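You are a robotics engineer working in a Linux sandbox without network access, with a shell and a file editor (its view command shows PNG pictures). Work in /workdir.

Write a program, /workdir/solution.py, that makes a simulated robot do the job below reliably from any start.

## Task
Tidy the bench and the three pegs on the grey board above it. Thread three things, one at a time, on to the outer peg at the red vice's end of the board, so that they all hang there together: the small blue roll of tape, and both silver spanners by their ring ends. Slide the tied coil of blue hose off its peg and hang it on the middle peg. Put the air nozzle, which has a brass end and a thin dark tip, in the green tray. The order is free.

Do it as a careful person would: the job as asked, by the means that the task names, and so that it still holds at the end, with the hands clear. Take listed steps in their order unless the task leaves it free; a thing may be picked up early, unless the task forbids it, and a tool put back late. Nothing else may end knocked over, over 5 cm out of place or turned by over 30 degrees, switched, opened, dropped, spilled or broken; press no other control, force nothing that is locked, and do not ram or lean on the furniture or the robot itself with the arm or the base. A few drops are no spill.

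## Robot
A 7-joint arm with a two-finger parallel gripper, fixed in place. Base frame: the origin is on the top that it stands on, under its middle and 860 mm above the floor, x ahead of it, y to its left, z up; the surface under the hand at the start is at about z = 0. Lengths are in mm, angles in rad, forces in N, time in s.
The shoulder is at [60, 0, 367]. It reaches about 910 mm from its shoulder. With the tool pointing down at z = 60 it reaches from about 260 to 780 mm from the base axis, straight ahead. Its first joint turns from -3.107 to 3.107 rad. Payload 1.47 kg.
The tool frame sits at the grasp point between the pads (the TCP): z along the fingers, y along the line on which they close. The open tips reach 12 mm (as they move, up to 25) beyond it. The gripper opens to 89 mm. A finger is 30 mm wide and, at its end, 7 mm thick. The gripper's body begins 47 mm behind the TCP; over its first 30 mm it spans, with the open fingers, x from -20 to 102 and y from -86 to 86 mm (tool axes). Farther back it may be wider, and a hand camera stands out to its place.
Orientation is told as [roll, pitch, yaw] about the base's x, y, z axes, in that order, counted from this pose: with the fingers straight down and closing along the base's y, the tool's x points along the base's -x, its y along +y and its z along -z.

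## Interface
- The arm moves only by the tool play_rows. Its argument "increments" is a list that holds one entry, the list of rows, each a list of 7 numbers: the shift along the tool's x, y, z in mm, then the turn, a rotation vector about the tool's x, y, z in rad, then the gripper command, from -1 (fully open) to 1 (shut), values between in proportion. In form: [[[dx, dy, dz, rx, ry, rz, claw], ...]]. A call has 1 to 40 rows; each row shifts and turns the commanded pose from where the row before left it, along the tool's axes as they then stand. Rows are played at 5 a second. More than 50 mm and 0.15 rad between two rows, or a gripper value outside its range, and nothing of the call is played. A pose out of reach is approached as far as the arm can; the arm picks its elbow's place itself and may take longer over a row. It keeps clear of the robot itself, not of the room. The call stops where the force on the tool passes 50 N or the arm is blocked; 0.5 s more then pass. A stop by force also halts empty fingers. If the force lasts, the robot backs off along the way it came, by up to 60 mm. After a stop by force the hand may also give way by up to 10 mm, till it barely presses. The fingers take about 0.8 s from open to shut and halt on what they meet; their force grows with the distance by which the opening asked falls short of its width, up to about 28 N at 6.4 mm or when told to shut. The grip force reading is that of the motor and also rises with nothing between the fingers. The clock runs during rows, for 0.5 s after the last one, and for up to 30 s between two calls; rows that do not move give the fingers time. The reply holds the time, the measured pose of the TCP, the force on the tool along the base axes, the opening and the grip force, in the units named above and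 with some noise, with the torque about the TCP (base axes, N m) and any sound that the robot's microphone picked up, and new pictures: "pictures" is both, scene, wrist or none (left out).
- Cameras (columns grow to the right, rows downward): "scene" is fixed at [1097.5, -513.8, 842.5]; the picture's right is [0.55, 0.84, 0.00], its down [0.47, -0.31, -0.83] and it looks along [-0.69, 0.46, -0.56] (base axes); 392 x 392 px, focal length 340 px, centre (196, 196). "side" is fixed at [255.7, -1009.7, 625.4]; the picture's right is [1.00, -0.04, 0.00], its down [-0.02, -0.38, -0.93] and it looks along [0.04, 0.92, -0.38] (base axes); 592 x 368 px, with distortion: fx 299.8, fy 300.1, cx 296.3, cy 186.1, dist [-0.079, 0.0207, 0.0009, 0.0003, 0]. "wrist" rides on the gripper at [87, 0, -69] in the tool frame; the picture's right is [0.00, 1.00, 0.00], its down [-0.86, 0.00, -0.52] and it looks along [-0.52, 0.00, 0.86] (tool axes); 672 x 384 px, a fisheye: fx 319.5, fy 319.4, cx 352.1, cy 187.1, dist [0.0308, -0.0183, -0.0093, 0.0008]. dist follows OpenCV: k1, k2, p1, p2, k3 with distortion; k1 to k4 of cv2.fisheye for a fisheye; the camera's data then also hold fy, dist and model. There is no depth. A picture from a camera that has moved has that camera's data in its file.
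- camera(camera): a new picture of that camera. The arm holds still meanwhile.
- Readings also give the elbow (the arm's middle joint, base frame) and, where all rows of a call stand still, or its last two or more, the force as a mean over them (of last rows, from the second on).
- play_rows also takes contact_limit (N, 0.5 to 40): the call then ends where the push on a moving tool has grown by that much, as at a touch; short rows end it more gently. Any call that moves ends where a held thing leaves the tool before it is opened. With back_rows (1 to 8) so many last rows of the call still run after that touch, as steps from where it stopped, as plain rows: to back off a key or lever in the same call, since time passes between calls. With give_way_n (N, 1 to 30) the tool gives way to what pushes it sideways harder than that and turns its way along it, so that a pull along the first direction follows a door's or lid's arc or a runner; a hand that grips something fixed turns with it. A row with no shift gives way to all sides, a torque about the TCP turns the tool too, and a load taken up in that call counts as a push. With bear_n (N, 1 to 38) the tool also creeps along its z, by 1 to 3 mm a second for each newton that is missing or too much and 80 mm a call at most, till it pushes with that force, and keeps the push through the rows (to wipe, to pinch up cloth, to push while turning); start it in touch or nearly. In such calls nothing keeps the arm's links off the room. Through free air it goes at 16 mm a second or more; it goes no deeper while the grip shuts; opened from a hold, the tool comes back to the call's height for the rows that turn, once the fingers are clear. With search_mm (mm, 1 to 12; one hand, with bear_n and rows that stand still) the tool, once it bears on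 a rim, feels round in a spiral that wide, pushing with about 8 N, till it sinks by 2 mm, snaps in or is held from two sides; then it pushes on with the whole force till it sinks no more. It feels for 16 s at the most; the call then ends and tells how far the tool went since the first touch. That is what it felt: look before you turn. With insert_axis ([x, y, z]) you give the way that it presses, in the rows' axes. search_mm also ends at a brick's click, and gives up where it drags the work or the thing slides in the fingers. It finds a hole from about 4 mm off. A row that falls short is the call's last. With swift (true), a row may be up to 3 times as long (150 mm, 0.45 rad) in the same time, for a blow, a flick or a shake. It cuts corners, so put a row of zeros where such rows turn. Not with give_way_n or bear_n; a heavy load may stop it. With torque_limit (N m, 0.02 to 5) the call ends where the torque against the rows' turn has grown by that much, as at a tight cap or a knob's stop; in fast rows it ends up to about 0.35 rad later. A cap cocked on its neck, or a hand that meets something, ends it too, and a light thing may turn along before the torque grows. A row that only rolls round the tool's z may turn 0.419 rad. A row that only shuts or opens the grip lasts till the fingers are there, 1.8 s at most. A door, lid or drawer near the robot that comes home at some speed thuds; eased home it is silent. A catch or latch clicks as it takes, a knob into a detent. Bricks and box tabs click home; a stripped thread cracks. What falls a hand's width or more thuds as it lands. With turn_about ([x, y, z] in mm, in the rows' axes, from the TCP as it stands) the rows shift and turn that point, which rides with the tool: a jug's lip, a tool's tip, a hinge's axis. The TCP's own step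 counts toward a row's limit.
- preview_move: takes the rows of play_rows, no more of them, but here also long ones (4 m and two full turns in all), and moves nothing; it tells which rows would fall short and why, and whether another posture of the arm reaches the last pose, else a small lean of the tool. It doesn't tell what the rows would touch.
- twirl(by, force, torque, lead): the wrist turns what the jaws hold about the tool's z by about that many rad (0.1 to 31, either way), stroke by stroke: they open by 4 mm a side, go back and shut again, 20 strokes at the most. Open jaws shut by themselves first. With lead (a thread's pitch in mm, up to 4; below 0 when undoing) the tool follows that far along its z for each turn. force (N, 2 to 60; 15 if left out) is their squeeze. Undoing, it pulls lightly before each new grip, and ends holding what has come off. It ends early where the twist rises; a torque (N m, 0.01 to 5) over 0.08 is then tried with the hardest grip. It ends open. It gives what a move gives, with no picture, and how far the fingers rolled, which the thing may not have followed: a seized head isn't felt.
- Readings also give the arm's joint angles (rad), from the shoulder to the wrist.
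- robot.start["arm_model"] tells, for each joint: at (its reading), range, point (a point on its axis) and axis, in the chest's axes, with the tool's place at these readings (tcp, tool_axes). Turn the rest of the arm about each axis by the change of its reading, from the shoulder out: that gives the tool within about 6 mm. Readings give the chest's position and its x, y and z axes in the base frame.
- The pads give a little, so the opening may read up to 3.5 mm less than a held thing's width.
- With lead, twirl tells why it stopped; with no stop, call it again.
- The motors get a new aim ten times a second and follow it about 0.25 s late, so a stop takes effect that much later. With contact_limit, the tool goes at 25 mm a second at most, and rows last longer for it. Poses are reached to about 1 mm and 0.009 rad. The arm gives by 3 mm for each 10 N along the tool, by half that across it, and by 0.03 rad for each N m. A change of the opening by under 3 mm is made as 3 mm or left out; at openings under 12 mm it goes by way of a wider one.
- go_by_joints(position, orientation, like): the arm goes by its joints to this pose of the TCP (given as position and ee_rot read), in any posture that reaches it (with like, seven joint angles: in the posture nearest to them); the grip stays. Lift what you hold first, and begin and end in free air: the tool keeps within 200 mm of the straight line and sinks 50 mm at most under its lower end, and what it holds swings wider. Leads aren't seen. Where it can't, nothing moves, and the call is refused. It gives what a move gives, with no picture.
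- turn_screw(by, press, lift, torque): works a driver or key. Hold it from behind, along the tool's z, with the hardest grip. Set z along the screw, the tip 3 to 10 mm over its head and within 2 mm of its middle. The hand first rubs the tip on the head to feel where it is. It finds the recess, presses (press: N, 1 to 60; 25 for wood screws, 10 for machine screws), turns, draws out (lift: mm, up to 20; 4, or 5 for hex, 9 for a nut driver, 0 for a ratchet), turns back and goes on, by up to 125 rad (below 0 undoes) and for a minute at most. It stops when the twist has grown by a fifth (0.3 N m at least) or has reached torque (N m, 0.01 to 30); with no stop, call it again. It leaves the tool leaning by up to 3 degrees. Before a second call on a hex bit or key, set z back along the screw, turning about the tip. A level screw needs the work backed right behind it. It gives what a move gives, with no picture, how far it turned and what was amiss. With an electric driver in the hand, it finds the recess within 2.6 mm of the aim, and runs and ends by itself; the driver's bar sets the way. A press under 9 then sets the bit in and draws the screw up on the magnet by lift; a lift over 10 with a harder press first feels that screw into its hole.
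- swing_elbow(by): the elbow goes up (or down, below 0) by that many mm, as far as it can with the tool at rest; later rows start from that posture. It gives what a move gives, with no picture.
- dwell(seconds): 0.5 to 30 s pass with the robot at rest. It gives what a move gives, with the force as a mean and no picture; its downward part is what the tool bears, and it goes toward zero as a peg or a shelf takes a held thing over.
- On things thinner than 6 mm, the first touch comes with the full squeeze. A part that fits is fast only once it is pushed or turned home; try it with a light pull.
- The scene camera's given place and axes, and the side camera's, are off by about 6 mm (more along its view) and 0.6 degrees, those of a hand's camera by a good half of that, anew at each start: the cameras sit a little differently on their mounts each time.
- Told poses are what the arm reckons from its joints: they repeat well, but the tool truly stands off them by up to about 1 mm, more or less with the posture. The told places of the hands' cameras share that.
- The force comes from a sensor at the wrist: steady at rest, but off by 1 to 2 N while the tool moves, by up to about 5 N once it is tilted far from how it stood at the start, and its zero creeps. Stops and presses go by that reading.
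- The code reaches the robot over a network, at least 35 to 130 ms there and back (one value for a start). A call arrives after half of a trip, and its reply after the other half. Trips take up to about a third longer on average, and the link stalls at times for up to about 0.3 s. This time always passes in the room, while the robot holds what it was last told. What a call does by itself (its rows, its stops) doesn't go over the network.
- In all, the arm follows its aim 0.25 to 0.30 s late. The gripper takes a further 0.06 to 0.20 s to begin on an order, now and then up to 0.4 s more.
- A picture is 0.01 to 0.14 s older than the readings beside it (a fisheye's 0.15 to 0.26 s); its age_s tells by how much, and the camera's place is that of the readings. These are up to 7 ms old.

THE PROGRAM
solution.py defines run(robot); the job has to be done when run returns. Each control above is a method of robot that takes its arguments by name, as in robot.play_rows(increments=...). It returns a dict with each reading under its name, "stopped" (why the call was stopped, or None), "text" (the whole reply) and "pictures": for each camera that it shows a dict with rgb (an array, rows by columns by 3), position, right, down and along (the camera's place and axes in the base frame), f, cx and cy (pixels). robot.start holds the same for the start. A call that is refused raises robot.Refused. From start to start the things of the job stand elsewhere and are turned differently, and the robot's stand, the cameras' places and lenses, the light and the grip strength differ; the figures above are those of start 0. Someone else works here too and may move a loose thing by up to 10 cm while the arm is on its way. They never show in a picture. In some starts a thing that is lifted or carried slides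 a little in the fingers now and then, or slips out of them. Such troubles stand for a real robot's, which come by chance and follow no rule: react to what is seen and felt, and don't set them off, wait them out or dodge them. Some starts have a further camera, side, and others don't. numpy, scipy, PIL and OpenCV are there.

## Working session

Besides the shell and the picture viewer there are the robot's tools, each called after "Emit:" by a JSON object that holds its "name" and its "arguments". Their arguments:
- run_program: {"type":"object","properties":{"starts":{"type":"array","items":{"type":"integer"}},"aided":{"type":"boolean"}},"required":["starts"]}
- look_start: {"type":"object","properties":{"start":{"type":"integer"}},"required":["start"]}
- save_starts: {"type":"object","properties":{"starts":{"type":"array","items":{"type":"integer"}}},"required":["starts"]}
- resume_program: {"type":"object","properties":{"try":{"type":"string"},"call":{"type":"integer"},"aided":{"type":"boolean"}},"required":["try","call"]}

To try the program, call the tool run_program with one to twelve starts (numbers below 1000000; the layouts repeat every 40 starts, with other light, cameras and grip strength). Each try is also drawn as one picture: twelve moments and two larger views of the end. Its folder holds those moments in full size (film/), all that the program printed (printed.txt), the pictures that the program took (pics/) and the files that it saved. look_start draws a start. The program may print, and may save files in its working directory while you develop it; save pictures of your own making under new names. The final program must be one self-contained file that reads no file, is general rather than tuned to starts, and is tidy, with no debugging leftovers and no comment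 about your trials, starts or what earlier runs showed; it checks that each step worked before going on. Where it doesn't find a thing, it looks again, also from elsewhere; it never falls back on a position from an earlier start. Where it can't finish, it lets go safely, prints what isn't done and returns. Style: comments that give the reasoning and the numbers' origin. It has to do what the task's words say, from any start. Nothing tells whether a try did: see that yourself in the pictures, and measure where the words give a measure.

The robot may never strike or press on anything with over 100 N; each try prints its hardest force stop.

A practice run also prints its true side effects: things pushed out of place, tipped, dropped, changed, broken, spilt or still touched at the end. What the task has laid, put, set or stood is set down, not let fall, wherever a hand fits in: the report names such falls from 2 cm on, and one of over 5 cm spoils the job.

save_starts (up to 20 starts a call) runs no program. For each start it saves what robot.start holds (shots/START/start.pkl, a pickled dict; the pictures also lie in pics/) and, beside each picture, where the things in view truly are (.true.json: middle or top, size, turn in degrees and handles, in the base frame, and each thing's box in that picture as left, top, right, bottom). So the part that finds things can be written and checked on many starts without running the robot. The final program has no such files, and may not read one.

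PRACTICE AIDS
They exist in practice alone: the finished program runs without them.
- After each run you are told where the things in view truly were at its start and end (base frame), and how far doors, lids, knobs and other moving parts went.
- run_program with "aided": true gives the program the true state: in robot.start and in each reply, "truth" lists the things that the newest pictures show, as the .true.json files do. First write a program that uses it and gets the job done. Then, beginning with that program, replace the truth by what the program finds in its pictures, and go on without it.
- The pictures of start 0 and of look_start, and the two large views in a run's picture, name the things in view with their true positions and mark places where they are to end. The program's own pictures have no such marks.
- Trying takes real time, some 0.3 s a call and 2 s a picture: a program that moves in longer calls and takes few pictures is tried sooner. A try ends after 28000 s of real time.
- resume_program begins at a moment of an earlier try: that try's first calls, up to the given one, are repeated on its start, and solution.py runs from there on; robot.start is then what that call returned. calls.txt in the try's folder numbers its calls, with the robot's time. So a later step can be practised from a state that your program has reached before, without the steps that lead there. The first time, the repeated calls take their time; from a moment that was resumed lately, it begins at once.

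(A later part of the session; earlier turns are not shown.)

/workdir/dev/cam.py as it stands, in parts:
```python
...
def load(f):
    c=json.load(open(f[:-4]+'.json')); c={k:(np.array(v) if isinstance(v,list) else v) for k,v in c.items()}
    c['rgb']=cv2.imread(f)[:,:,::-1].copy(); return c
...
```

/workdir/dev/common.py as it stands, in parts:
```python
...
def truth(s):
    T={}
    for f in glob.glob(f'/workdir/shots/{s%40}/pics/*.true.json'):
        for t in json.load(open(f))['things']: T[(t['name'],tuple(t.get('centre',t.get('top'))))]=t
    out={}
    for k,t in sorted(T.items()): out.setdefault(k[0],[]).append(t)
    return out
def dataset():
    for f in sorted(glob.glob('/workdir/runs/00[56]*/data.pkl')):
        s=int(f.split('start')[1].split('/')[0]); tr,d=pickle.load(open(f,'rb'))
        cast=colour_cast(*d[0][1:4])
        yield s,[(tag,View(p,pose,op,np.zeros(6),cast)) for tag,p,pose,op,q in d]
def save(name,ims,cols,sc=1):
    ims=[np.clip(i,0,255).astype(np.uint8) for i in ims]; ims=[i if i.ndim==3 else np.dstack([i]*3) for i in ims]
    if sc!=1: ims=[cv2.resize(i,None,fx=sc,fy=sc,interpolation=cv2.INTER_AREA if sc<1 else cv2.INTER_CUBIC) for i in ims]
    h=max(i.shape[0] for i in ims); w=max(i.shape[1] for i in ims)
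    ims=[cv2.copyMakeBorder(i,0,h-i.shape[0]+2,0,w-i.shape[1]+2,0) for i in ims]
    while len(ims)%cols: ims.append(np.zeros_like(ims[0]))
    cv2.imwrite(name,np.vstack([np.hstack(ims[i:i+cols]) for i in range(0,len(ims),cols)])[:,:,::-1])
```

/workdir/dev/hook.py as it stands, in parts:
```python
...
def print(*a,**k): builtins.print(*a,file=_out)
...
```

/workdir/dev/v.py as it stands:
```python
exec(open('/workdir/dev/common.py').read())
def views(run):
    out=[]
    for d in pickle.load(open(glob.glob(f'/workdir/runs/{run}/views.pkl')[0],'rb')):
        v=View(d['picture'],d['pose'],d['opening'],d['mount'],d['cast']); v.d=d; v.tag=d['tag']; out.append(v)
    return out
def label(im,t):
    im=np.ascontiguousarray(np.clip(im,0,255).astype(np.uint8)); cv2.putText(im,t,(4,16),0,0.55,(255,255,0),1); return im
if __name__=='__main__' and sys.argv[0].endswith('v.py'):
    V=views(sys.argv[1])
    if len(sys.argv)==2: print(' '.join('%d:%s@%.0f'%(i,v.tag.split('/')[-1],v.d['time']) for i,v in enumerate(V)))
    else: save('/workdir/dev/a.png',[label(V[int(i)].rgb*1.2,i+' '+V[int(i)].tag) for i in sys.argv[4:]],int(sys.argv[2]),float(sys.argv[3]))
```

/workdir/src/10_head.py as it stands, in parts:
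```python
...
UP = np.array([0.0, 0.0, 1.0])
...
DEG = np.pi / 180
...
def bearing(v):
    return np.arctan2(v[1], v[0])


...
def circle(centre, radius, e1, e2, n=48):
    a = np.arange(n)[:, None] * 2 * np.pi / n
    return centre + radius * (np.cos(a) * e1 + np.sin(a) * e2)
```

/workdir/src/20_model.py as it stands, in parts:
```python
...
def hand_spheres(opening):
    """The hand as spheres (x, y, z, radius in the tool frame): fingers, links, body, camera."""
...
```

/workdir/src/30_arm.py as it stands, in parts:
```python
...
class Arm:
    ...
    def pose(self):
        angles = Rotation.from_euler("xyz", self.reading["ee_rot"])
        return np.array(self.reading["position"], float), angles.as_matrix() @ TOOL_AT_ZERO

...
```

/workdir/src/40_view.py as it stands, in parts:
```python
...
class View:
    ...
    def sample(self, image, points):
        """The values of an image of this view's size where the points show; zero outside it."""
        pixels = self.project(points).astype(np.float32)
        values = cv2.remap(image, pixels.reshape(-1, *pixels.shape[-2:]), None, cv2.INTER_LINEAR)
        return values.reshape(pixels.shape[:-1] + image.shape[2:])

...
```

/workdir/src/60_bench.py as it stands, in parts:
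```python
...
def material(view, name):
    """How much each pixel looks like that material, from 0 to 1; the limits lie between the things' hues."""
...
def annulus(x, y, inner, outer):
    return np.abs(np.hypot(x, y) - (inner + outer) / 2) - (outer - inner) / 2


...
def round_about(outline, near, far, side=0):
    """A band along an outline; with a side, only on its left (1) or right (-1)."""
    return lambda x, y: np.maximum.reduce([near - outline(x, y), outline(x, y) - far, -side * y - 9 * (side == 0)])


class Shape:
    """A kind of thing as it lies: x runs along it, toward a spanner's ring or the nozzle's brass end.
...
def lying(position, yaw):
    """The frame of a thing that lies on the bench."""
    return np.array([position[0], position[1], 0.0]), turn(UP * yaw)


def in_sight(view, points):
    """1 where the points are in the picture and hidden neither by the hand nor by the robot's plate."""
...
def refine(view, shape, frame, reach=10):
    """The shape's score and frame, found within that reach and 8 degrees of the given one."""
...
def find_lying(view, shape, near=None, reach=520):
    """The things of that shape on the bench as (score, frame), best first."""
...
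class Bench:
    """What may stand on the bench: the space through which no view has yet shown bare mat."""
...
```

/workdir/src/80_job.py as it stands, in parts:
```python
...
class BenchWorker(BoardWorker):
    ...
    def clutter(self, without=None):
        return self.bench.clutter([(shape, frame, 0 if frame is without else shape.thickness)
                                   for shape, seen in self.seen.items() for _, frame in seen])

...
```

View /workdir/dev/a.png

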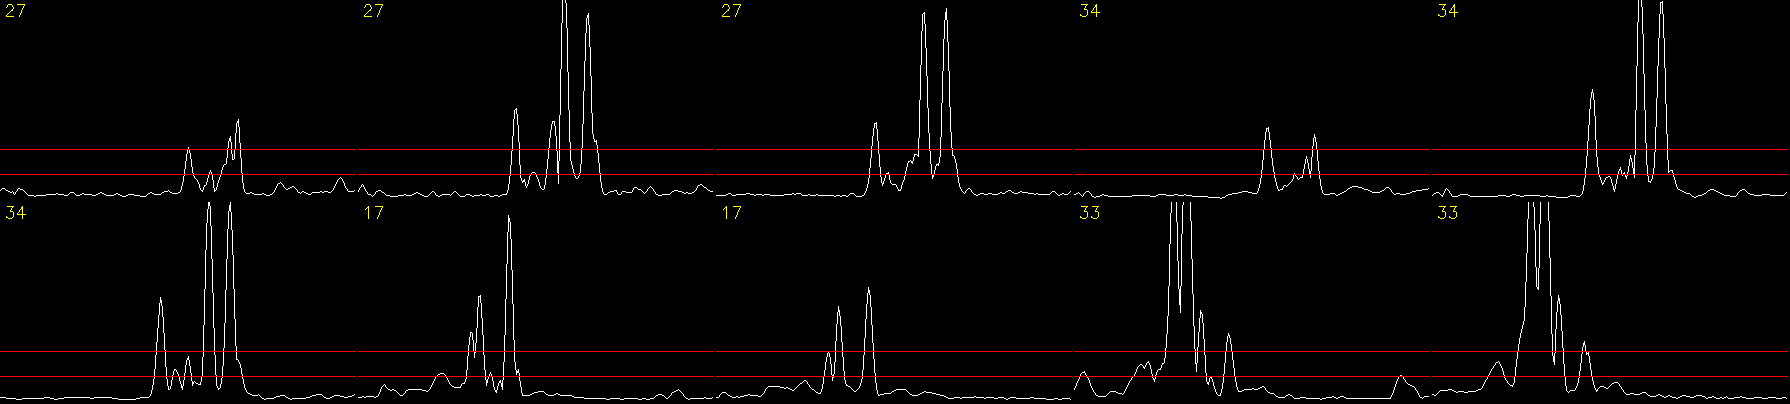

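```bash
cd /workdir; python3 dev/v.py 008_start17; cut -c1-170 runs/008_start17/log.txt | sed -n '14,60p;96,150p'
```

```text
0:find_board@1 1:find_board@9 2:find_board@12 3:measure_peg@18 4:measure_peg@21 5:measure_peg@24 6:measure_peg@26 7:measure_peg@31 8:look_at_coil@38 9:look_at_coil@41 10:move_coil@64 11:look_at_coil@78 12:look_at_coil@80 13:survey@85 14:survey@92 15:survey@98 16:survey@104 17:survey@112 18:survey@118 19:spot@126 20:spot@138 21:pick@151 22:spot@158 23:tidy_nozzle@163 24:spot@171 25:tidy_nozzle@176 26:spot@183 27:tidy_nozzle@189 28:spot@197 29:tidy_nozzle@202 30:spot@211 31:tidy_nozzle@215 32:spot@223 33:tidy_nozzle@253 34:spot@264 35:spot@276 36:pick@288 37:pick@297 38:spot@308 39:spot@319 40:pick@342 41:spot@351 42:spot@363 43:pick@375 44:pick@386 45:spot@397 46:spot@408 47:spot@427 48:spot@439 49:pick@452 50:thread@462 51:spot@477 52:spot@489 53:pick@502 54:thread@510 55:hang@533 56:pick@537 57:survey@544 58:survey@551 59:survey@558 60:survey@564 61:survey@571 62:survey@578 63:spot@597 64:spot@609 65:spot@642 66:spot@654 67:spot@685 68:spot@698 69:spot@731 70:spot@741 71:spot@753 72:spot@784 73:spot@795 74:spot@808 75:spot@833 76:spot@844 77:pick@857 78:thread@864 79:hang@890
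 125.5    begin() = Way(4.7 end=[ 308.3 -768.2   29.5] z=[ -0. -71. -71.] n=3) 
 126.4    spot(nozzle [ 305.3 -794.1    0. ]/-110 130) = [ 304.4 -794.4    0. ]/-111 
 138.4    spot(nozzle [ 304.4 -794.4    0. ]/-111 60) = [ 303.4 -795.9    0. ]/-111 
 144.1     stop: stopped in row 7: the force on the tool changed by as much as was aske F [-0.3  0.6  0.5] at [ 306.6 -770.    27.8]
 144.1    settle([[ 306.7 -770.1   29.5]/-91] 2.56) = 0.87 
 150.6    grip nozzle True w 11.6 moved [-0.1 -1.8 -0.1] [-0.   0.   2.1]
 154.5   pick(nozzle ) = True 
 156.7   begin() = Way(0.0 end=[  15.8 -642.3   32.5] z=[-17. -69. -71.] n=3) 
 157.6   spot(tray [  11.2 -668.3    0. ]/120 130) = None 
 170.4   begin() = Way(0.0 end=[  15.3 -640.6   32.5] z=[-18. -68. -71.] n=3) 
 171.2   spot(tray [  10.5 -666.5    0. ]/120 130) = None 
 182.5   begin() = Way(0.0 end=[  15.4 -640.4   32.5] z=[-18. -68. -71.] n=3) 
 183.4   spot(tray [  10.6 -666.3    0. ]/120 130) = None 
 196.3   begin() = Way(0.0 end=[  15.9 -640.5   32.5] z=[-18. -68. -71.] n=3) 
 197.1   spot(tray [  11.  -666.4    0. ]/119 130) = None 
 209.4   begin() = Way(0.0 end=[  15.8 -640.4   32.5] z=[-18. -68. -71.] n=3) 
 211.0   spot(tray [  11.  -666.3    0. ]/120 130) = None 
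 222.4   begin() = Way(0.0 end=[  15.7 -640.4   32.5] z=[-18. -68. -71.] n=3) 
 223.2   spot(tray [  10.9 -666.3    0. ]/120 130) = None 
 223.2  ! tidy_nozzle() Failed('the tray was never where it had been seen')
 223.2  > recover()
 225.4   > lay_aside()
 229.6    begin() = Way(2.1 end=[ 300.8 -590.    29.5] z=[ 48. -52. -71.] n=3) 
 243.5     stop: stopped in row 7: the force on the tool changed by as much as was aske F [0.5 0.5 0.2] at [ 301.5 -591.1   31.2]
 243.5    settle([[ 300.8 -590.    29.5]/-47]) = 1.70 
 249.0  > tidy_nozzle()
 252.9   > pick(nozzle )
 262.4    begin() = Way(0.0 end=[ 320.  -608.    26.3] z=[   0.    0. -100.] n=3) 
 264.0    spot(nozzle [ 320. -608.    0.]/-45 130) = [ 319.9 -605.3    0. ]/-46 
 275.7    spot(nozzle [ 319.9 -605.3    0. ]/-46 60) = [ 319.5 -605.     0. ]/-46 
 281.3     stop: stopped in row 7: the force on the tool changed by as much as was aske F [ 0.2 -0.4  0.8] at [ 319.7 -604.8   25.5]
 281.3    settle([[ 319.5 -605.    26.3]/-46] 1.85) = 1.05 
 287.7    grip nozzle True w 12.0 moved [-0.5 -0.1  0. ] [-0.   0.   1.2]
 291.0    stop: stopped in row 13: the held thing left the tool; the commanded pose is F [0.5 0.1 1. ] at [ 319.9 -606.1  274.5]
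 291.0   ! pick(nozzle ) Failed('stopped in row 13: the held thing left the tool; the commanded pose is now the measured one')
 291.0  ! tidy_nozzle() Failed('stopped in row 13: the held thing left the tool; the commanded pose is now the measured one')
 291.0  > recover()
 295.0  > tidy_nozzle()
 295.0   > pick(nozzle )
 306.9    begin() = Way(0.0 end=[ 289.4 -552.1   26.3] z=[   0.    0. -100.] n=3) 
 307.7    spot(nozzle [ 289.4 -552.1    0. ]/2 130) = [ 286.3 -552.8    0. ]/3 
 319.3    spot(nozzle [ 286.3 -552.8    0. ]/3 60) = [ 285.7 -553.1    0. ]/3 
 325.0     stop: stopped in row 8: the force on the tool changed by as much as was aske F [ 0.2 -0.3  1.5] at [ 286.2 -552.7   25.2]
 325.0    settle([[ 285.7 -553.1   26.3]/3] 1.85) = 0.75 
 329.4    stop: stopped in row 6: the held thing left the tool; the commanded pose is  F [0.1 0.  0.5] at [ 286.4 -553.1   68.6]
 329.4   ! pick(nozzle ) Failed('stopped in row 6: the held thing left the tool; the commanded pose is now the measured one')
 329.4  ! tidy_nozzle() Failed('stopped in row 6: the held thing left the tool; the commanded pose is now the measured one')
 460.9    begin() = Way(0.0 end=[ 580.1 -569.9  404.7] z=[100.  -0.  -2.] n=6) 
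 461.7    fit_ring() = [0.73 [-21.1  -1.6  26.6]/0] 
 461.7    grip spanner True w 13.1 moved [-2.  -0.4  0. ] [0. 0. 0.]
 465.6    stop: stopped in row 7: the held thing left the tool; the commanded pose is  F [ 1.4  1.1 -1.6] at [ 491.9 -570.4  433.6]
 465.6   ! thread(52.50) Failed('the spanner has slipped out of the fingers')
 465.6  ! hang(spanner) Failed('the spanner has slipped out of the fingers')
 465.6  > recover()
 469.9  > hang(spanner)
 469.9   > pick(spanner )
 476.1    begin() = Way(0.0 end=[  63.1 -320.3   26.2] z=[   0.    0. -100.] n=3) 
 477.0    spot(spanner [  52.4 -303.4    0. ]/-58 130) = [  51.5 -304.8    0. ]/-59 
 489.4    spot(spanner [  51.5 -304.8    0. ]/-59 60) = [  50.7 -304.5    0. ]/-59 
 495.8     stop: stopped in row 8: the force on the tool changed by as much as was aske F [0.  0.5 1.5] at [  60.5 -322.7   25.2]
 495.8    settle([[  61.2 -321.5   26.2]/-59] 1.50) = 0.47 
 502.1    fit_ring() = [0.72 [-18.9  -1.   26.6]/0] 
 502.1    grip spanner True w 13.1 moved [ 1.1 -1.   0.3] [ 0. -1.  0.]
 505.9   pick(spanner ) = True cpu4
 505.9   > thread(52.50)
 509.2    begin() = Way(0.0 end=[ 580.1 -569.7  404.5] z=[100.  -0.  -2.] n=6) 
 510.0    fit_ring() = [0.75 [-21.9  -1.   25.8]/0] 
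 510.0    grip spanner True w 13.1 moved [-2.9  0.  -0.7] [0. 2. 0.]
 524.5    stop: stopped in row 6: the force on the tool changed by as much as was aske F [ 1.3  2.3 -2.9] at [ 581.6 -569.4  403.2]
35 0.0
 533.1  > hang(spanner)
 533.1   > pick(spanner )
 537.2    > survey( 0)
 577.9    seen {'spanner': ['0.87 [ 454.  -689.4    0. ]/24'], 'tape': ['0.88 [   8.8 -446.5    0. ]/0'], 'nozzle': ['0.90 [ -33.6 -666.9    0. ]/-15'], 'tray': ['0.88 [ 
 595.1    begin() = Way(9.8 end=[ 430.9 -687.1   29.4] z=[ 68. -20. -71.] n=3) 
 596.7    spot(spanner [ 454.  -689.4    0. ]/24 130) = [ 453.7 -689.6    0. ]/24 
 609.4    spot(spanner [ 453.7 -689.6    0. ]/24 60) = [ 454.1 -690.4    0. ]/24 
 615.9     stop: stopped in row 9: the force on the tool changed by as much as was aske F [ 1.1  1.  -0.1] at [ 431.3 -688.9   25.1]
 615.9    settle([[ 431.  -688.    29.4]/-16] 4.37) = 0.02 
 618.4   ! pick(spanner ) Failed('the fingers missed the spanner')
 618.4  ! hang(spanner) Failed('the fingers missed the spanner')
 618.4  > recover()
 629.5  > hang(spanner)
 629.5   > pick(spanner )
 640.3    begin() = Way(10.2 end=[ 403.5 -700.1   29.4] z=[ 68. -20. -71.] n=3) 
 642.0    spot(spanner [ 454.1 -690.4    0. ]/24 130) = [ 454.3 -686.8    0. ]/16 
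 654.5    spot(spanner [ 454.3 -686.8    0. ]/16 60) = [ 456.1 -686.2    0. ]/16 
 660.1     stop: stopped in row 4: the force on the tool changed by as much as was aske F [ 0.8  0.6 -0.2] at [ 404.7 -689.6   29.8]
 660.1    settle([[ 404.7 -689.2   29.4]/-24] 4.37) = 4.72 
 662.6   ! pick(spanner ) Failed('the fingers missed the spanner')
 662.6  ! hang(spanner) Failed('the fingers missed the spanner')
 662.6  > recover()
 673.1  > hang(spanner)
 673.1   > pick(spanner )
 683.9    begin() = Way(5.5 end=[ 488.1 -668.5   30.4] z=[ 46. -20. -87.] n=3) 
 684.7    spot(spanner [ 456.1 -686.2    0. ]/16 130) = [ 455.7 -685.9    0. ]/16 
 697.7    spot(spanner [ 455.7 -685.9    0. ]/16 60) = [ 455.2 -685.9    0. ]/16 
 704.4     stop: stopped in row 9: the force on the tool changed by as much as was aske F [0.7 0.2 0.5] at [ 487.7 -669.4   25. ]
 704.4    settle([[ 487.4 -668.4   30.4]/-24] 5.13) = -0.22 
 706.9   ! pick(spanner ) Failed('the fingers missed the spanner')
 706.9  ! hang(spanner) Failed('the fingers missed the spanner')
 706.9  > recover()
```

```bash
cd /workdir; python3 dev/v.py 008_start17 3 0.8 22 63 64 66 68 70;  cut -c1-170 runs/008_start17/log.txt | sed -n '150,178p'; python3 - <<'E'
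exec(open('/workdir/dev/v.py').read())
V=views('008_start17')
for i in (63,64,66,68,70,73):
    print(i,V[i].opening,[ (t['name'],t.get('centre')) for t in V[i].d['truth'] if 'span' in t['name']])
E
```

```text
 706.9  > recover()
 718.4  > hang(spanner)
 718.4   > pick(spanner )
 730.6    begin() = Way(5.5 end=[ 487.4 -668.4   30.4] z=[ 46. -21. -87.] n=3) 
 731.4    spot(spanner [ 455.2 -685.9    0. ]/16 130) = [ 462.5 -662.9    0. ]/16 
 740.1    begin() = Way(9.0 end=[ 446.5 -659.    30.4] z=[ 46. -20. -87.] n=3) 
 741.0    spot(spanner [ 462.5 -662.9    0. ]/16 130) = [ 462.4 -662.7    0. ]/16 
 752.9    spot(spanner [ 462.4 -662.7    0. ]/16 60) = [ 463. -663.    0.]/16 
 759.4     stop: stopped in row 10: the force on the tool changed by as much as was ask F [-0.1  0.5  1. ] at [ 447.4 -659.6   24.9]
 759.4    settle([[ 447.  -659.1   30.4]/-24] 5.13) = -0.32 
 762.1   ! pick(spanner ) Failed('the fingers missed the spanner')
 762.1  ! hang(spanner) Failed('the fingers missed the spanner')
 762.1  > recover()
 773.0  > hang(spanner)
 773.0   > pick(spanner )
 783.0    begin() = Way(5.5 end=[ 495.2 -645.6   30.4] z=[ 46. -21. -87.] n=3) 
 783.8    spot(spanner [ 463. -663.    0.]/16 130) = [ 459.  -669.9    0. ]/11 
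 793.8    begin() = Way(5.5 end=[ 492.6 -655.2   30.4] z=[ 44. -24. -87.] n=3) 
 794.6    spot(spanner [ 459.  -669.9    0. ]/11 130) = [ 459.1 -669.9    0. ]/11 
 807.6    spot(spanner [ 459.1 -669.9    0. ]/11 60) = [ 459.2 -669.2    0. ]/10 
 814.3     stop: stopped in row 9: the force on the tool changed by as much as was aske F [0.7 0.1 0.7] at [ 493.  -655.7   25. ]
 814.3    settle([[ 492.8 -654.8   30.4]/-30] 5.13) = -0.22 
 816.8   ! pick(spanner ) Failed('the fingers missed the spanner')
 816.8  ! hang(spanner) Failed('the fingers missed the spanner')
 816.8  > recover()
 827.9  > hang(tape)
 827.9   > pick(tape )
 832.5    begin() = Way(0.0 end=[   8.8 -446.5   22.2] z=[   0.    0. -100.] n=3) 
 833.3    spot(tape [   8.8 -446.5    0. ]/0 130) = [   4.8 -444.2    0. ]/0 
63 88.7 [('spanner', [601.0, -570.0, 380.0]), ('spanner', [453.0, -693.0, 4.0])]
64 64.0 [('spanner', [601.0, -570.0, 380.0]), ('spanner', [453.0, -693.0, 4.0])]
66 63.6 [('spanner', [601.0, -570.0, 380.0]), ('spanner', [454.0, -689.0, 4.0])]
68 63.6 [('spanner', [601.0, -570.0, 380.0]), ('spanner', [454.0, -689.0, 4.0])]
70 88.7 [('spanner', [601.0, -570.0, 380.0]), ('spanner', [462.0, -666.0, 4.0])]
73 88.7 [('spanner', [601.0, -570.0, 380.0]), ('spanner', [458.0, -673.0, 4.0])]
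```

View /workdir/dev/a.png

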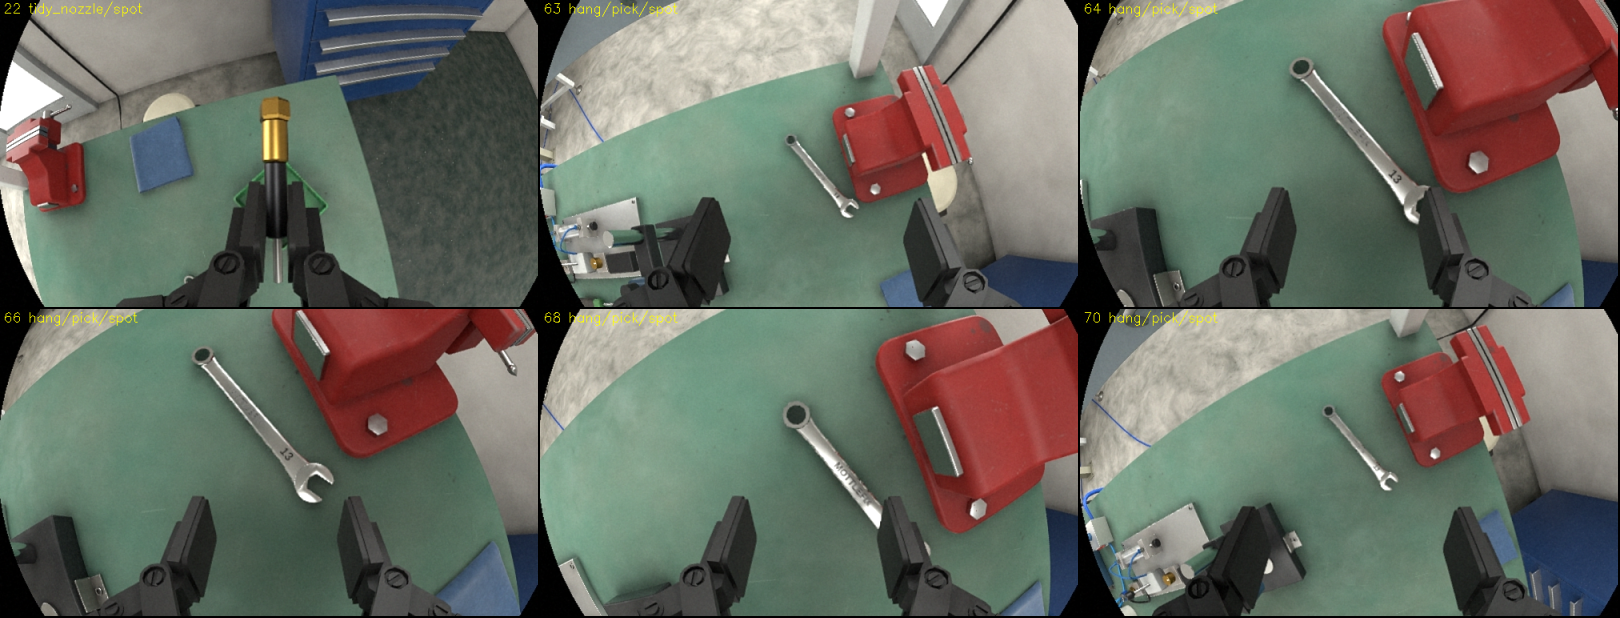

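```bash
cd /workdir; python3 dev/v.py 008_start34; grep -v "pegs\|measure_peg\|find_board" runs/008_start34/log.txt | cut -c1-190 | sed -n '8,78p'
```

```text
0:find_board@1 1:find_board@11 2:find_board@16 3:find_board@21 4:find_board@24 5:find_board@28 6:find_board@31 7:find_board@37 8:find_board@39 9:find_board@42 10:measure_peg@46 11:measure_peg@49 12:measure_peg@52 13:measure_peg@56 14:measure_peg@58 15:look_at_coil@64 16:look_at_coil@67 17:move_coil@90 18:look_at_coil@103 19:look_at_coil@106 20:survey@112 21:survey@118 22:survey@124 23:survey@130 24:survey@138 25:survey@143 26:spot@155 27:spot@177 28:spot@194 29:spot@207 30:pick@219 31:spot@231 32:spot@241 33:tidy_nozzle@242 34:nozzle_in_tray@256 35:spot@267 36:spot@279 37:pick@292 38:thread@301 39:hang@325 40:spot@335 41:spot@345 42:spot@354 43:spot@363 44:spot@372 45:spot@385 46:pick@404 47:thread@416 48:hang@439 49:spot@445 50:spot@456 51:pick@469 52:thread@477 53:hang@496
 143.3  > tidy_nozzle()
 143.3   > pick(nozzle )
 153.9    begin() = Way(5.8 end=[540.4 206.1  30.4] z=[ 49.   9. -87.] n=3) 
 154.7    spot(nozzle [543.9 213.4   0. ]/-30 130) = [545.6 210.1   0. ]/-30 
 162.6    stop: stopped in row 13: the force on the tool changed by as much as was ask F [-0.3 -0.4  1.3] at [467.7 160.1 221.4]
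 162.6   ! pick(nozzle ) Failed("stopped in row 13: the force on the tool changed by as much as was asked; the commanded pose now lies on the row's line, as far along as the tool got")
 162.6  ! tidy_nozzle() Failed("stopped in row 13: the force on the tool changed by as much as was asked; the commanded pose now lies on the row's line, as far along as the tool got")
 162.6  > recover()
 167.0  > tidy_nozzle()
 167.0   > pick(nozzle )
 176.0    begin() = Way(8.0 end=[532.6 202.   27.4] z=[-29.  79. -54.] n=3) 
 176.8    spot(nozzle [545.6 210.1   0. ]/-30 130) = [542.5 211.1   0. ]/-30 
 183.6    stop: stopped in row 12: the force on the tool changed by as much as was ask F [ 1.3 -1.7 -0.4] at [511.7 106.9 200.9]
 183.6   ! pick(nozzle ) Failed("stopped in row 12: the force on the tool changed by as much as was asked; the commanded pose now lies on the row's line, as far along as the tool got")
 183.6  ! tidy_nozzle() Failed("stopped in row 12: the force on the tool changed by as much as was asked; the commanded pose now lies on the row's line, as far along as the tool got")
 183.6  > recover()
 187.8  > tidy_nozzle()
 187.8   > pick(nozzle )
 193.7    begin() = Way(5.1 end=[541.1 207.1  29.3] z=[ 26.   4. -97.] n=3) 
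 194.5    spot(nozzle [542.5 211.1   0. ]/-30 130) = [545.6 209.8   0. ]/-30 
 207.2    spot(nozzle [545.6 209.8   0. ]/-30 60) = [548.8 209.3   0. ]/-30 
 213.2     stop: stopped in row 8: the force on the tool changed by as much as was aske F [-0.5 -1.2 -0.1] at [546.7 206.2  23.1]
 213.2    settle([[547.4 205.3  29.3]/-170] 6.89) = 0.67 
 219.4    grip nozzle True w 13.7 moved [ 1.   2.3 -0.3] [ 0.  -0.   5.7]
 223.5   pick(nozzle ) = True 
 229.0   begin() = Way(0.0 end=[ 260.3 -370.4   32.3] z=[-20. -17. -97.] n=3) 
 230.6   spot(tray [ 262.  -371.9    0. ]/87 130) = [ 260.2 -371.8    0. ]/88 
 241.0   spot(tray [ 260.2 -371.8    0. ]/88 60) = [ 257.8 -372.5    0. ]/86 
 242.1   grip nozzle True w 12.3 moved [ 2.  -3.3 -0.5] [-0.  0. -8.]
 246.4    stop: stopped in row 3: the force on the tool changed by as much as was aske F [-0.3 -0.3 -0.2] at [ 257.8 -375.2   39.9]
 246.4   settle([[ 256.9 -375.    32.3]/46]) = 7.58 
 255.6   nozzle_in_tray() = True cpu4
 255.6  > hang(spanner)
 255.6   > choose_peg()
 255.6   > pick(spanner )
 266.2    begin() = Way(0.0 end=[412.4 -92.4  26.2] z=[   0.    0. -100.] n=3) 
 267.0    spot(spanner [ 426.7 -106.4    0. ]/136 130) = [ 426.6 -110.8    0. ]/135 
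 279.3    spot(spanner [ 426.6 -110.8    0. ]/135 60) = [ 427.5 -111.4    0. ]/135 
 285.4     stop: stopped in row 7: the force on the tool changed by as much as was aske F [ 0.  -0.7 -0.3] at [413.2 -97.6  25. ]
 285.4    settle([[413.5 -97.2  26.2]/135] 1.50) = 0.27 
 292.1    fit_ring() = [0.84 [-17.8  -1.2  26.2]/0] 
 292.1    grip spanner True w 13.2 moved [ 2.2 -1.2  0. ] [0. 0. 0.]
 295.8   pick(spanner ) = True cpu4
 295.8   > thread(52.50)
 300.0    begin() = Way(0.0 end=[672.3 148.4 403. ] z=[71. 71.  0.] n=6) 
 300.8    fit_ring() = [0.81 [-17.5  -0.4  25.9]/0] 
 300.8    grip spanner True w 13.2 moved [ 0.3  0.8 -0.3] [0. 1. 0.]
 315.2    stop: stopped in row 7: the force on the tool changed by as much as was aske F [ 0.8 -3.1 -1. ] at [671.9 148.9 398.1]
26 0.020793898031115532
 324.9  > hang(spanner)
 324.9   > pick(spanner )
 334.4    begin() = Way(1.4 end=[191.7  69.7  29.3] z=[-24.  10. -97.] n=5) 
 335.1    spot(spanner [172.6  77.7   0. ]/-23 130) = [172.   78.4   0. ]/157 
 344.2    begin() = Way(2.1 end=[168.1  80.   29.3] z=[-24.  10. -97.] n=5) 
 345.0    spot(spanner [172.   78.4   0. ]/157 130) = [172.1  75.    0. ]/-24 
 353.0    begin() = Way(2.1 end=[177.4  72.7  29.3] z=[-24.  10. -97.] n=5) 
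 353.8    spot(spanner [172.1  75.    0. ]/-24 130) = [175.   77.1   0. ]/157 
 362.4    begin() = Way(2.1 end=[171.1  78.8  29.3] z=[-24.  10. -97.] n=5) 
 363.2    spot(spanner [175.   77.1   0. ]/157 130) = [172.1  75.1   0. ]/-24 
 370.9    begin() = Way(1.4 end=[191.1  66.7  29.3] z=[-24.  10. -97.] n=5) 
 371.7    spot(spanner [172.1  75.1   0. ]/-24 130) = [171.4  78.8   0. ]/-23 
 385.3    spot(spanner [171.4  78.8   0. ]/-23 60) = [168.3  79.    0. ]/-23 
 394.6     stop: stopped in row 8: the force on the tool changed by as much as was aske F [-0.5  0.1  0.6] at [186.9  70.8  27.9]
 394.6    settle([[257.3  71.5  41.3]/-23 [187.3  70.8  41.3]/-23 [187.3  70.8  29.3]/-23] 1.48) = 0.13 
 403.8    fit_ring() = [0.84 [-10.9  -0.6  33.2]/0] 
 403.8    grip spanner True w 13.2 moved [ 1.5 -0.6 -0.4] [0. 0. 0.]
 407.9   pick(spanner ) = True cpu15
 407.9   > thread(39.50)
 415.2    begin() = Way(0.0 end=[660.5 137.5 404.3] z=[ 68.  68. -26.] n=6) 
 416.1    fit_ring() = [0.75 [-14.6  -0.8  34.2]/0] 
 416.1    grip spanner True w 13.2 moved [-3.7 -0.2  1. ] [0. 0. 0.]
```

```bash
cd /workdir; cat > dev/t.py <<'E'
exec(open('/workdir/dev/v.py').read())
V=views('008_start34')
B=Bench()
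for v in V[20:26]: B.add(v)
def hmap(B):
    cl=B.clutter([])
    P=B.points[120+20:120+100,120-20:120+60]
    s=cl(P,0)<0
    h=(s*P[...,2]).max(-1)
    im=cv2.applyColorMap((h/250*255).astype(np.uint8),cv2.COLORMAP_JET)[:,:,::-1]
    return cv2.resize(np.ascontiguousarray(im[::-1,::-1]),None,fx=5,fy=5,interpolation=0),cl
a,cl=hmap(B)
for v in V[26:29]: B.add(v)
b,cl2=hmap(B)
for pos,i in (([467.7,160.1,221.4],26),([511.7,106.9,200.9],27)):
    h=hand_spheres(45); c=pos+h[:,:3]@V[i].pose[1].T
    print(cl(c,h[:,3]).min(),cl2(c,h[:,3]).min(),cl2(c,h[:,3]).argmin(), V[i].pose[0])
for i in range(40,46):
    fr=find_lying(V[i],SPANNER,np.array([172,77,0.]),60)
    s,f=fr[0]; s2,f2=refine(V[i],SPANNER,lying(f[0],bearing(f[1][:,0])+np.pi))
    print(i,'%.2f'%s,f[0],'%.0f'%(bearing(f[1][:,0])/DEG),'%.2f'%s2,f2[0])
save('dev/a.png',[a,b,V[26].rgb,V[27].rgb,V[28].rgb,V[41].rgb],3,0.8)
E
python3 dev/t.py
```

```text
-10.74512481026054 -7.086863035394963 12 [434.6 128.5 327.7]
-20.78082769755414 4.444435396806654 11 [482.1  76.6 302.3]
40 0.71 [171.9  78.4   0. ] 157 0.72 [171.36  78.61   0.  ]
41 0.72 [172.09  74.99   0.  ] -24 0.63 [171.83  75.12   0.  ]
42 0.71 [175.07  77.09   0.  ] 157 0.63 [171.27  78.69   0.  ]
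43 0.72 [172.1   75.09   0.  ] -24 0.63 [171.78  75.17   0.  ]
44 0.73 [171.33  78.86   0.  ] -23 0.73 [171.97  78.49   0.  ]
45 0.62 [168.31  78.98   0.  ] -23 0.49 [169.02  79.46   0.  ]
```

View /workdir/dev/a.png

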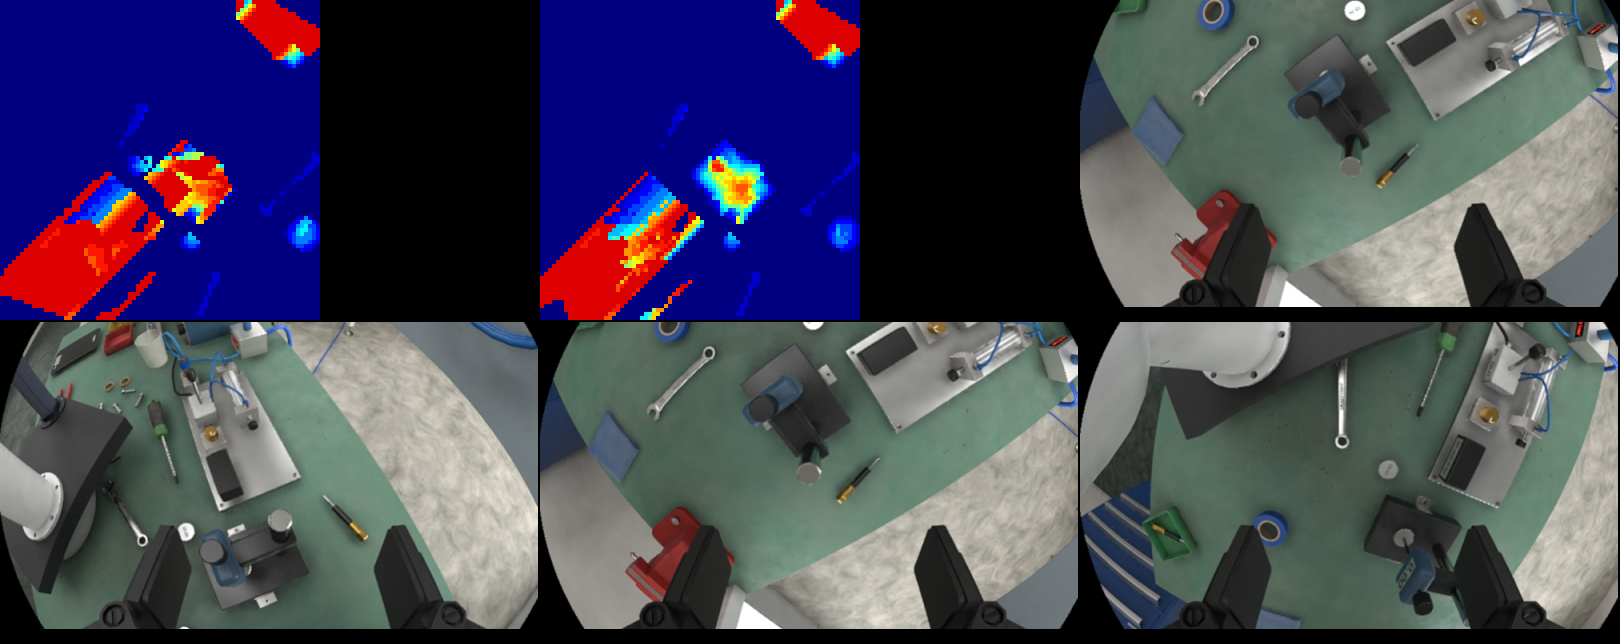

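```bash
cd /workdir; cat > dev/t.py <<'E'
exec(open('/workdir/dev/v.py').read())
V=views('008_start34')
ims=[]
f=lying([172,77],-23*DEG)
g=f[0]+6*UP+np.arange(-110,110,.5)[:,None]*f[1][:,0]+np.arange(-30,30,.5)[:,None,None]*f[1][:,1]
for i in range(40,46):
    v=V[i]; ims+=[v.sample(v.rgb,g)*1.4,v.sample(material(v,'grey'),g)*255,v.sample(material(v,'backdrop'),g)*255,in_sight(v,g)*255]
save('dev/a.png',ims,4,1)
E
python3 dev/t.py
```

```text
(no output)
```

View /workdir/dev/a.png

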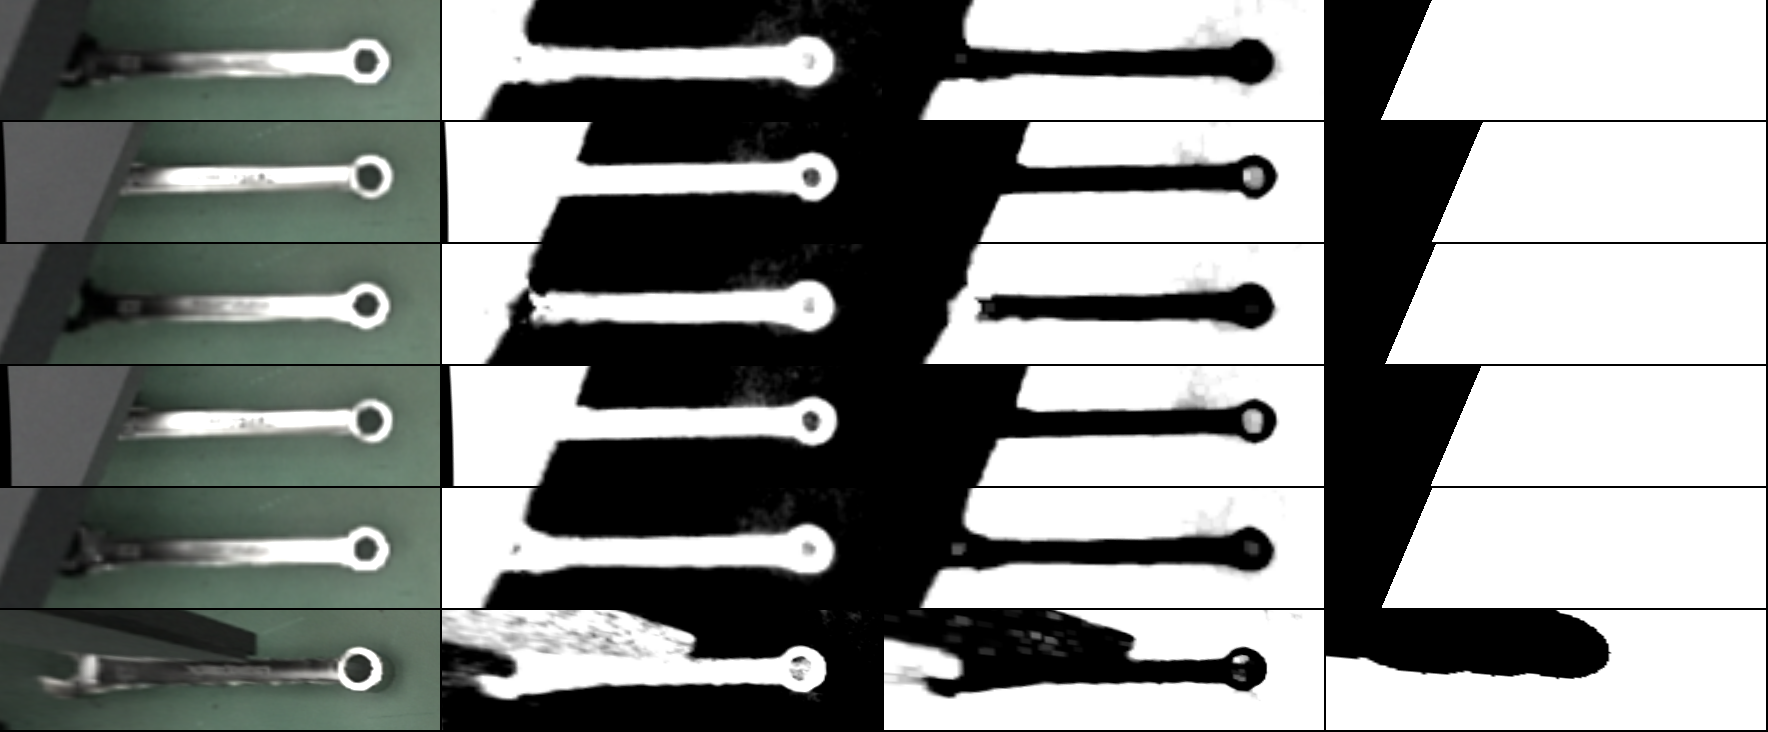

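```bash
cd /workdir; cat > dev/t.py <<'E'
exec(open('/workdir/dev/v.py').read())
def ringness(view,centre):
    image = cv2.GaussianBlur(np.log(view.rgb + 12), (0, 0), 0.5)
    x,y=np.mgrid[-6:6.1:.75,-6:6.1:.75].reshape(2,-1)
    centres=centre+np.column_stack([x,y,0*x+8])
    hole,wall,outside=(view.sample(image,centres[:,None]+circle(np.zeros(3),r,*np.eye(3)[:2],24)) for r in (4.0,8.9,14))
    n=lambda a:np.linalg.norm(a,axis=-1)
    return np.tanh(np.minimum(n(wall-hole),n(wall-outside))/0.4).mean(1).max()
R=[]
def test(s,v,T):
    for t in T:
        c=np.array(t['centre'],float)
        if c[2]>8: continue
        yaw=(t['turn_deg'] if 'turn_deg' in t else t['turn'])*DEG+np.pi
        f=lying(c,yaw); e=[f[0]+k*RING_X*f[1][:,0] for k in (1,-1)]
        vis=in_sight(v,np.array([[p+UP*6 for p in e]]))[0]
        if vis.max()<0.9: continue
        sc,g=refine(v,SPANNER,f); sc2,g2=refine(v,SPANNER,lying(c,yaw+np.pi))
        if max(sc,sc2)<0.55: continue
        g=g if sc>sc2 else lying(g2[0],bearing(-g2[1][:,0]))
        e=[g[0]+k*RING_X*g[1][:,0] for k in (1,-1)]
        R.append((s,np.linalg.norm(v.position-c),sc,sc2,*[ringness(v,p) if k>0.9 else -1 for p,k in zip(e,vis)]))
print(truth(34)['spanner'][0])
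for s,D in dataset():
    for tag,v in D: test(s,v,truth(s).get('spanner',[]))
for r in ('008_start27','008_start34','008_start17','008_start33'):
    for v in views(r):
        if v.d['truth']: test(int(r[-2:]),v,[t for t in v.d['truth'] if t['name']=='spanner'])
R=np.array(R); np.save('dev/R.npy',R); print(len(R),'wrong by score',(R[:,3]>R[:,2]).sum())
for lo,hi in ((0,300),(300,480),(480,620),(620,2000)):
    k=R[(R[:,1]>lo)&(R[:,1]<=hi)]
    print(lo,len(k),'ring',np.percentile(k[k[:,4]>=0,4],[0,5,25,50]),'head',np.percentile(k[k[:,5]>=0,5],[50,75,95,100]))
print(R[(R[:,3]>R[:,2]-0.02)|((R[:,5]>R[:,4])&(R[:,4]>=0))])
E
python3 dev/t.py
```

```text
{'name': 'spanner', 'centre': [169.0, 77.0, 4.0], 'size': [174.0, 30.0, 9.0], 'yaw': 158.0, 'tilt': 1, 'foot_top_z': [-2.0, 9.0], 'handles': [[169.0, 78.0, 4.0]], 'box': [164, 195, 190, 219]}Traceback (most recent call last):
  File "/workdir/dev/t.py", line 25, in <module>
    for tag,v in D: test(s,v,truth(s).get('spanner',[]))
                    ~~~~^^^^^^^^^^^^^^^^^^^^^^^^^^^^^^^^
  File "/workdir/dev/t.py", line 14, in test
    yaw=(t['turn_deg'] if 'turn_deg' in t else t['turn'])*DEG+np.pi
                                               ~^^^^^^^^
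KeyError: 'turn'
```

```bash
cd /workdir; sed -i "s/(t\['turn_deg'\] if 'turn_deg' in t else t\['turn'\])/t['yaw']/" dev/t.py; python3 dev/t.py
```

```text
{'name': 'spanner', 'centre': [169.0, 77.0, 4.0], 'size': [174.0, 30.0, 9.0], 'yaw': 158.0, 'tilt': 1, 'foot_top_z': [-2.0, 9.0], 'handles': [[169.0, 78.0, 4.0]], 'box': [164, 195, 190, 219]}
243 wrong by score 5
0 21 ring [0.67 0.71 0.75 0.84] head [0.67 0.73 0.74 0.75]
300 47 ring [0.56 0.62 0.72 0.91] head [0.7  0.73 0.75 0.78]
480 120 ring [0.54 0.62 0.74 0.88] head [0.7  0.74 0.8  0.82]
620 55 ring [0.43 0.48 0.57 0.7 ] head [0.6  0.69 0.75 0.77]
[[ 34.   629.92   0.6    0.67   0.94  -1.  ]
 [ 34.   529.85   0.71   0.71   0.95  -1.  ]
 [ 11.   568.35   0.84   0.63   0.54   0.81]
 [ 11.   703.64   0.79   0.58   0.51   0.72]
 [ 11.   553.47   0.81   0.55   0.72   0.8 ]
 [ 26.   682.34   0.82   0.59   0.56   0.72]
 [ 26.   723.45   0.73   0.54   0.55   0.69]
 [ 26.   560.88   0.83   0.58   0.78   0.79]
 [ 26.   540.68   0.93   0.66   0.74   0.77]
 [ 26.   510.8    0.81   0.61   0.74   0.8 ]
 [ 27.   766.1    0.57   0.55   0.86   0.49]
 [ 27.   561.6    0.85   0.59   0.67   0.75]
 [ 28.   522.08   0.88   0.69   0.68   0.74]
 [ 28.   544.72   0.75   0.59   0.7    0.78]
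 [ 28.   580.54   0.74   0.52   0.56   0.62]
 [ 29.   822.32   0.73   0.57   0.43   0.53]
 [ 29.   518.15   0.9    0.67   0.68   0.71]
 [ 29.   515.55   0.83   0.6    0.64   0.77]
 [ 39.   680.74   0.75   0.52   0.51   0.6 ]
 [ 39.   562.78   0.8    0.54   0.65   0.69]
 [ 39.   476.27   0.67   0.67   0.94  -1.  ]
 [  4.   827.28   0.82   0.6    0.54   0.55]
 [  4.   681.9    0.81   0.54   0.49   0.68]
 [  4.   689.02   0.76   0.55   0.6    0.69]
 [  4.   558.54   0.84   0.59   0.69   0.82]
 [  4.   559.22   0.86   0.64   0.62   0.74]
 [  4.   533.69   0.82   0.58   0.72   0.76]
 [  4.   514.16   0.9    0.62   0.65   0.79]
 [  7.   590.21   0.88   0.66   0.61   0.8 ]
 [  7.   515.76   0.9    0.65   0.54   0.78]
 [  7.   532.39   0.89   0.64   0.76   0.8 ]
 [  7.   601.08   0.87   0.66   0.62   0.69]
 [  8.   541.2    0.73   0.5    0.6    0.78]
 [ 27.   447.11   0.88   0.61   0.68   0.76]
 [ 34.   586.83   0.7    0.75   0.59  -1.  ]
 [ 34.   670.12   0.8    0.61   0.67   0.73]
 [ 34.   455.91   0.7    0.71   0.95  -1.  ]
 [ 34.   444.68   0.61   0.7    0.96  -1.  ]
 [ 34.   455.19   0.73   0.71   0.94  -1.  ]
 [ 17.   760.27   0.87   0.62   0.47   0.64]
 [ 17.   560.71   0.86   0.65   0.64   0.76]
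 [ 17.   256.83   0.65   0.44   0.67   0.67]
 [ 17.   632.5    0.83   0.65   0.68   0.72]
 [ 17.   419.93   0.9    0.61   0.64   0.73]
 [ 17.   425.41   0.9    0.62   0.56   0.73]
 [ 17.   415.22   0.91   0.62   0.56   0.73]
 [ 17.   416.45   0.91   0.6    0.65   0.72]
 [ 17.   409.95   0.91   0.6    0.64   0.74]
 [ 17.   414.63   0.92   0.61   0.66   0.72]
 [ 17.   414.45   0.92   0.61   0.62   0.74]
 [ 33.   780.45   0.77   0.6    0.44   0.57]]
```

```bash
cd /workdir; python3 - <<'E'
import numpy as np
np.set_printoptions(suppress=True,precision=2,linewidth=200)
R=np.load('dev/R.npy')
print('ring hidden',np.sort((R[:,2]-R[:,3])[R[:,4]<0]))
print('head hidden',np.sort((R[:,2]-R[:,3])[R[:,5]<0]))
print('both',np.sort((R[:,2]-R[:,3])[(R[:,5]>=0)&(R[:,4]>=0)])[:20])
E
```

```text
ring hidden [0.09 0.11 0.12 0.13 0.16 0.17 0.18 0.21 0.21 0.21 0.21 0.21 0.22 0.23 0.23 0.24 0.24 0.26]
head hidden [-0.09 -0.07 -0.05 -0.01 -0.    0.    0.01  0.03  0.04  0.05  0.05  0.09  0.09  0.09  0.1   0.1   0.1   0.11  0.11  0.12  0.12  0.12  0.15  0.16  0.16  0.16  0.16  0.17  0.19  0.19  0.2   0.21  0.25
  0.26]
both [0.01 0.04 0.07 0.08 0.08 0.09 0.09 0.1  0.11 0.11 0.12 0.12 0.13 0.13 0.14 0.14 0.14 0.14 0.15 0.15]
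```

```bash
cd /workdir; cat > dev/t.py <<'E'
exec(open('/workdir/dev/v.py').read())
cases=[]
def test(s,v,T):
    for t in T:
        c=np.array(t['centre'],float)
        if c[2]>8: continue
        f=lying(c,t['yaw']*DEG+np.pi); e=[f[0]+k*RING_X*f[1][:,0] for k in (1,-1)]
        vis=in_sight(v,np.array([[p+UP*6 for p in e]]))[0]
        if vis.max()<0.9: continue
        if vis.min()>0.9 and len(cases)%3: cases.append(None); continue
        cases.append((v,f,vis))
for s,D in dataset():
    for tag,v in D: test(s,v,truth(s).get('spanner',[]))
for r in ('008_start27','008_start34','008_start17','008_start33'):
    for v in views(r):
        if v.d['truth']: test(int(r[-2:]),v,[t for t in v.d['truth'] if t['name']=='spanner'])
cases=[c for c in cases if c]
for ring,hd,near in ((10.5,14.5,1.5),(12,15.5,1.5),(12,15.5,0.5),(12.5,16.5,0.5)):
    def ol(x,y):
        head = np.maximum(np.hypot(x + 73.5, y) - hd, -bar(x, y, -100, -70, 6.5))
        return np.minimum.reduce([annulus(x - RING_X, y, 7.3,ring), head, bar(x, y, -66, 66, 6.3 - x / 55)])
    S=Shape("spanner", ol, 98, 9, 2 * np.pi, [
    ("grey", lambda x, y: ol(x, y) + 20 * (np.abs(x) > 58), [6]),
    ("grey", lambda x, y: ol(x, y) + 20 * (np.abs(x) < 45), [6]),
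    ("backdrop", round_about(ol, near, 8, 1), [6]),
    ("backdrop", round_about(ol, near, 8, -1), [6])])
    R=np.array([(refine(v,S,f)[0],refine(v,S,lying(f[0],bearing(-f[1][:,0])))[0],*vis) for v,f,vis in cases]); R=R[R[:,:2].max(1)>0.55]
    d=R[:,0]-R[:,1]
    print(ring,hd,near,len(R),'mean %.2f'%R[:,0].mean(),'ringhid',np.sort(d[R[:,2]<0.9])[:4],'headhid',np.sort(d[R[:,3]<0.9])[:6],'both',np.sort(d[R[:,2:].min(1)>=0.9])[:4])
E
python3 dev/t.py
```

```text
10.5 14.5 1.5 116 mean 0.79 ringhid [0.09 0.11 0.12 0.13] headhid [-0.09 -0.07 -0.05 -0.01 -0.    0.  ] both [0.08 0.09 0.11 0.11]
12 15.5 1.5 115 mean 0.76 ringhid [0.05 0.07 0.09 0.1 ] headhid [-0.03 -0.02 -0.01  0.03  0.04  0.04] both [0.06 0.08 0.09 0.1 ]
12 15.5 0.5 112 mean 0.73 ringhid [0.06 0.09 0.1  0.12] headhid [-0.04 -0.04 -0.03  0.02  0.02  0.03] both [0.08 0.09 0.1  0.11]
12.5 16.5 0.5 111 mean 0.71 ringhid [0.04 0.07 0.08 0.09] headhid [-0.03 -0.02  0.    0.04  0.04  0.04] both [0.07 0.08 0.1  0.12]
```

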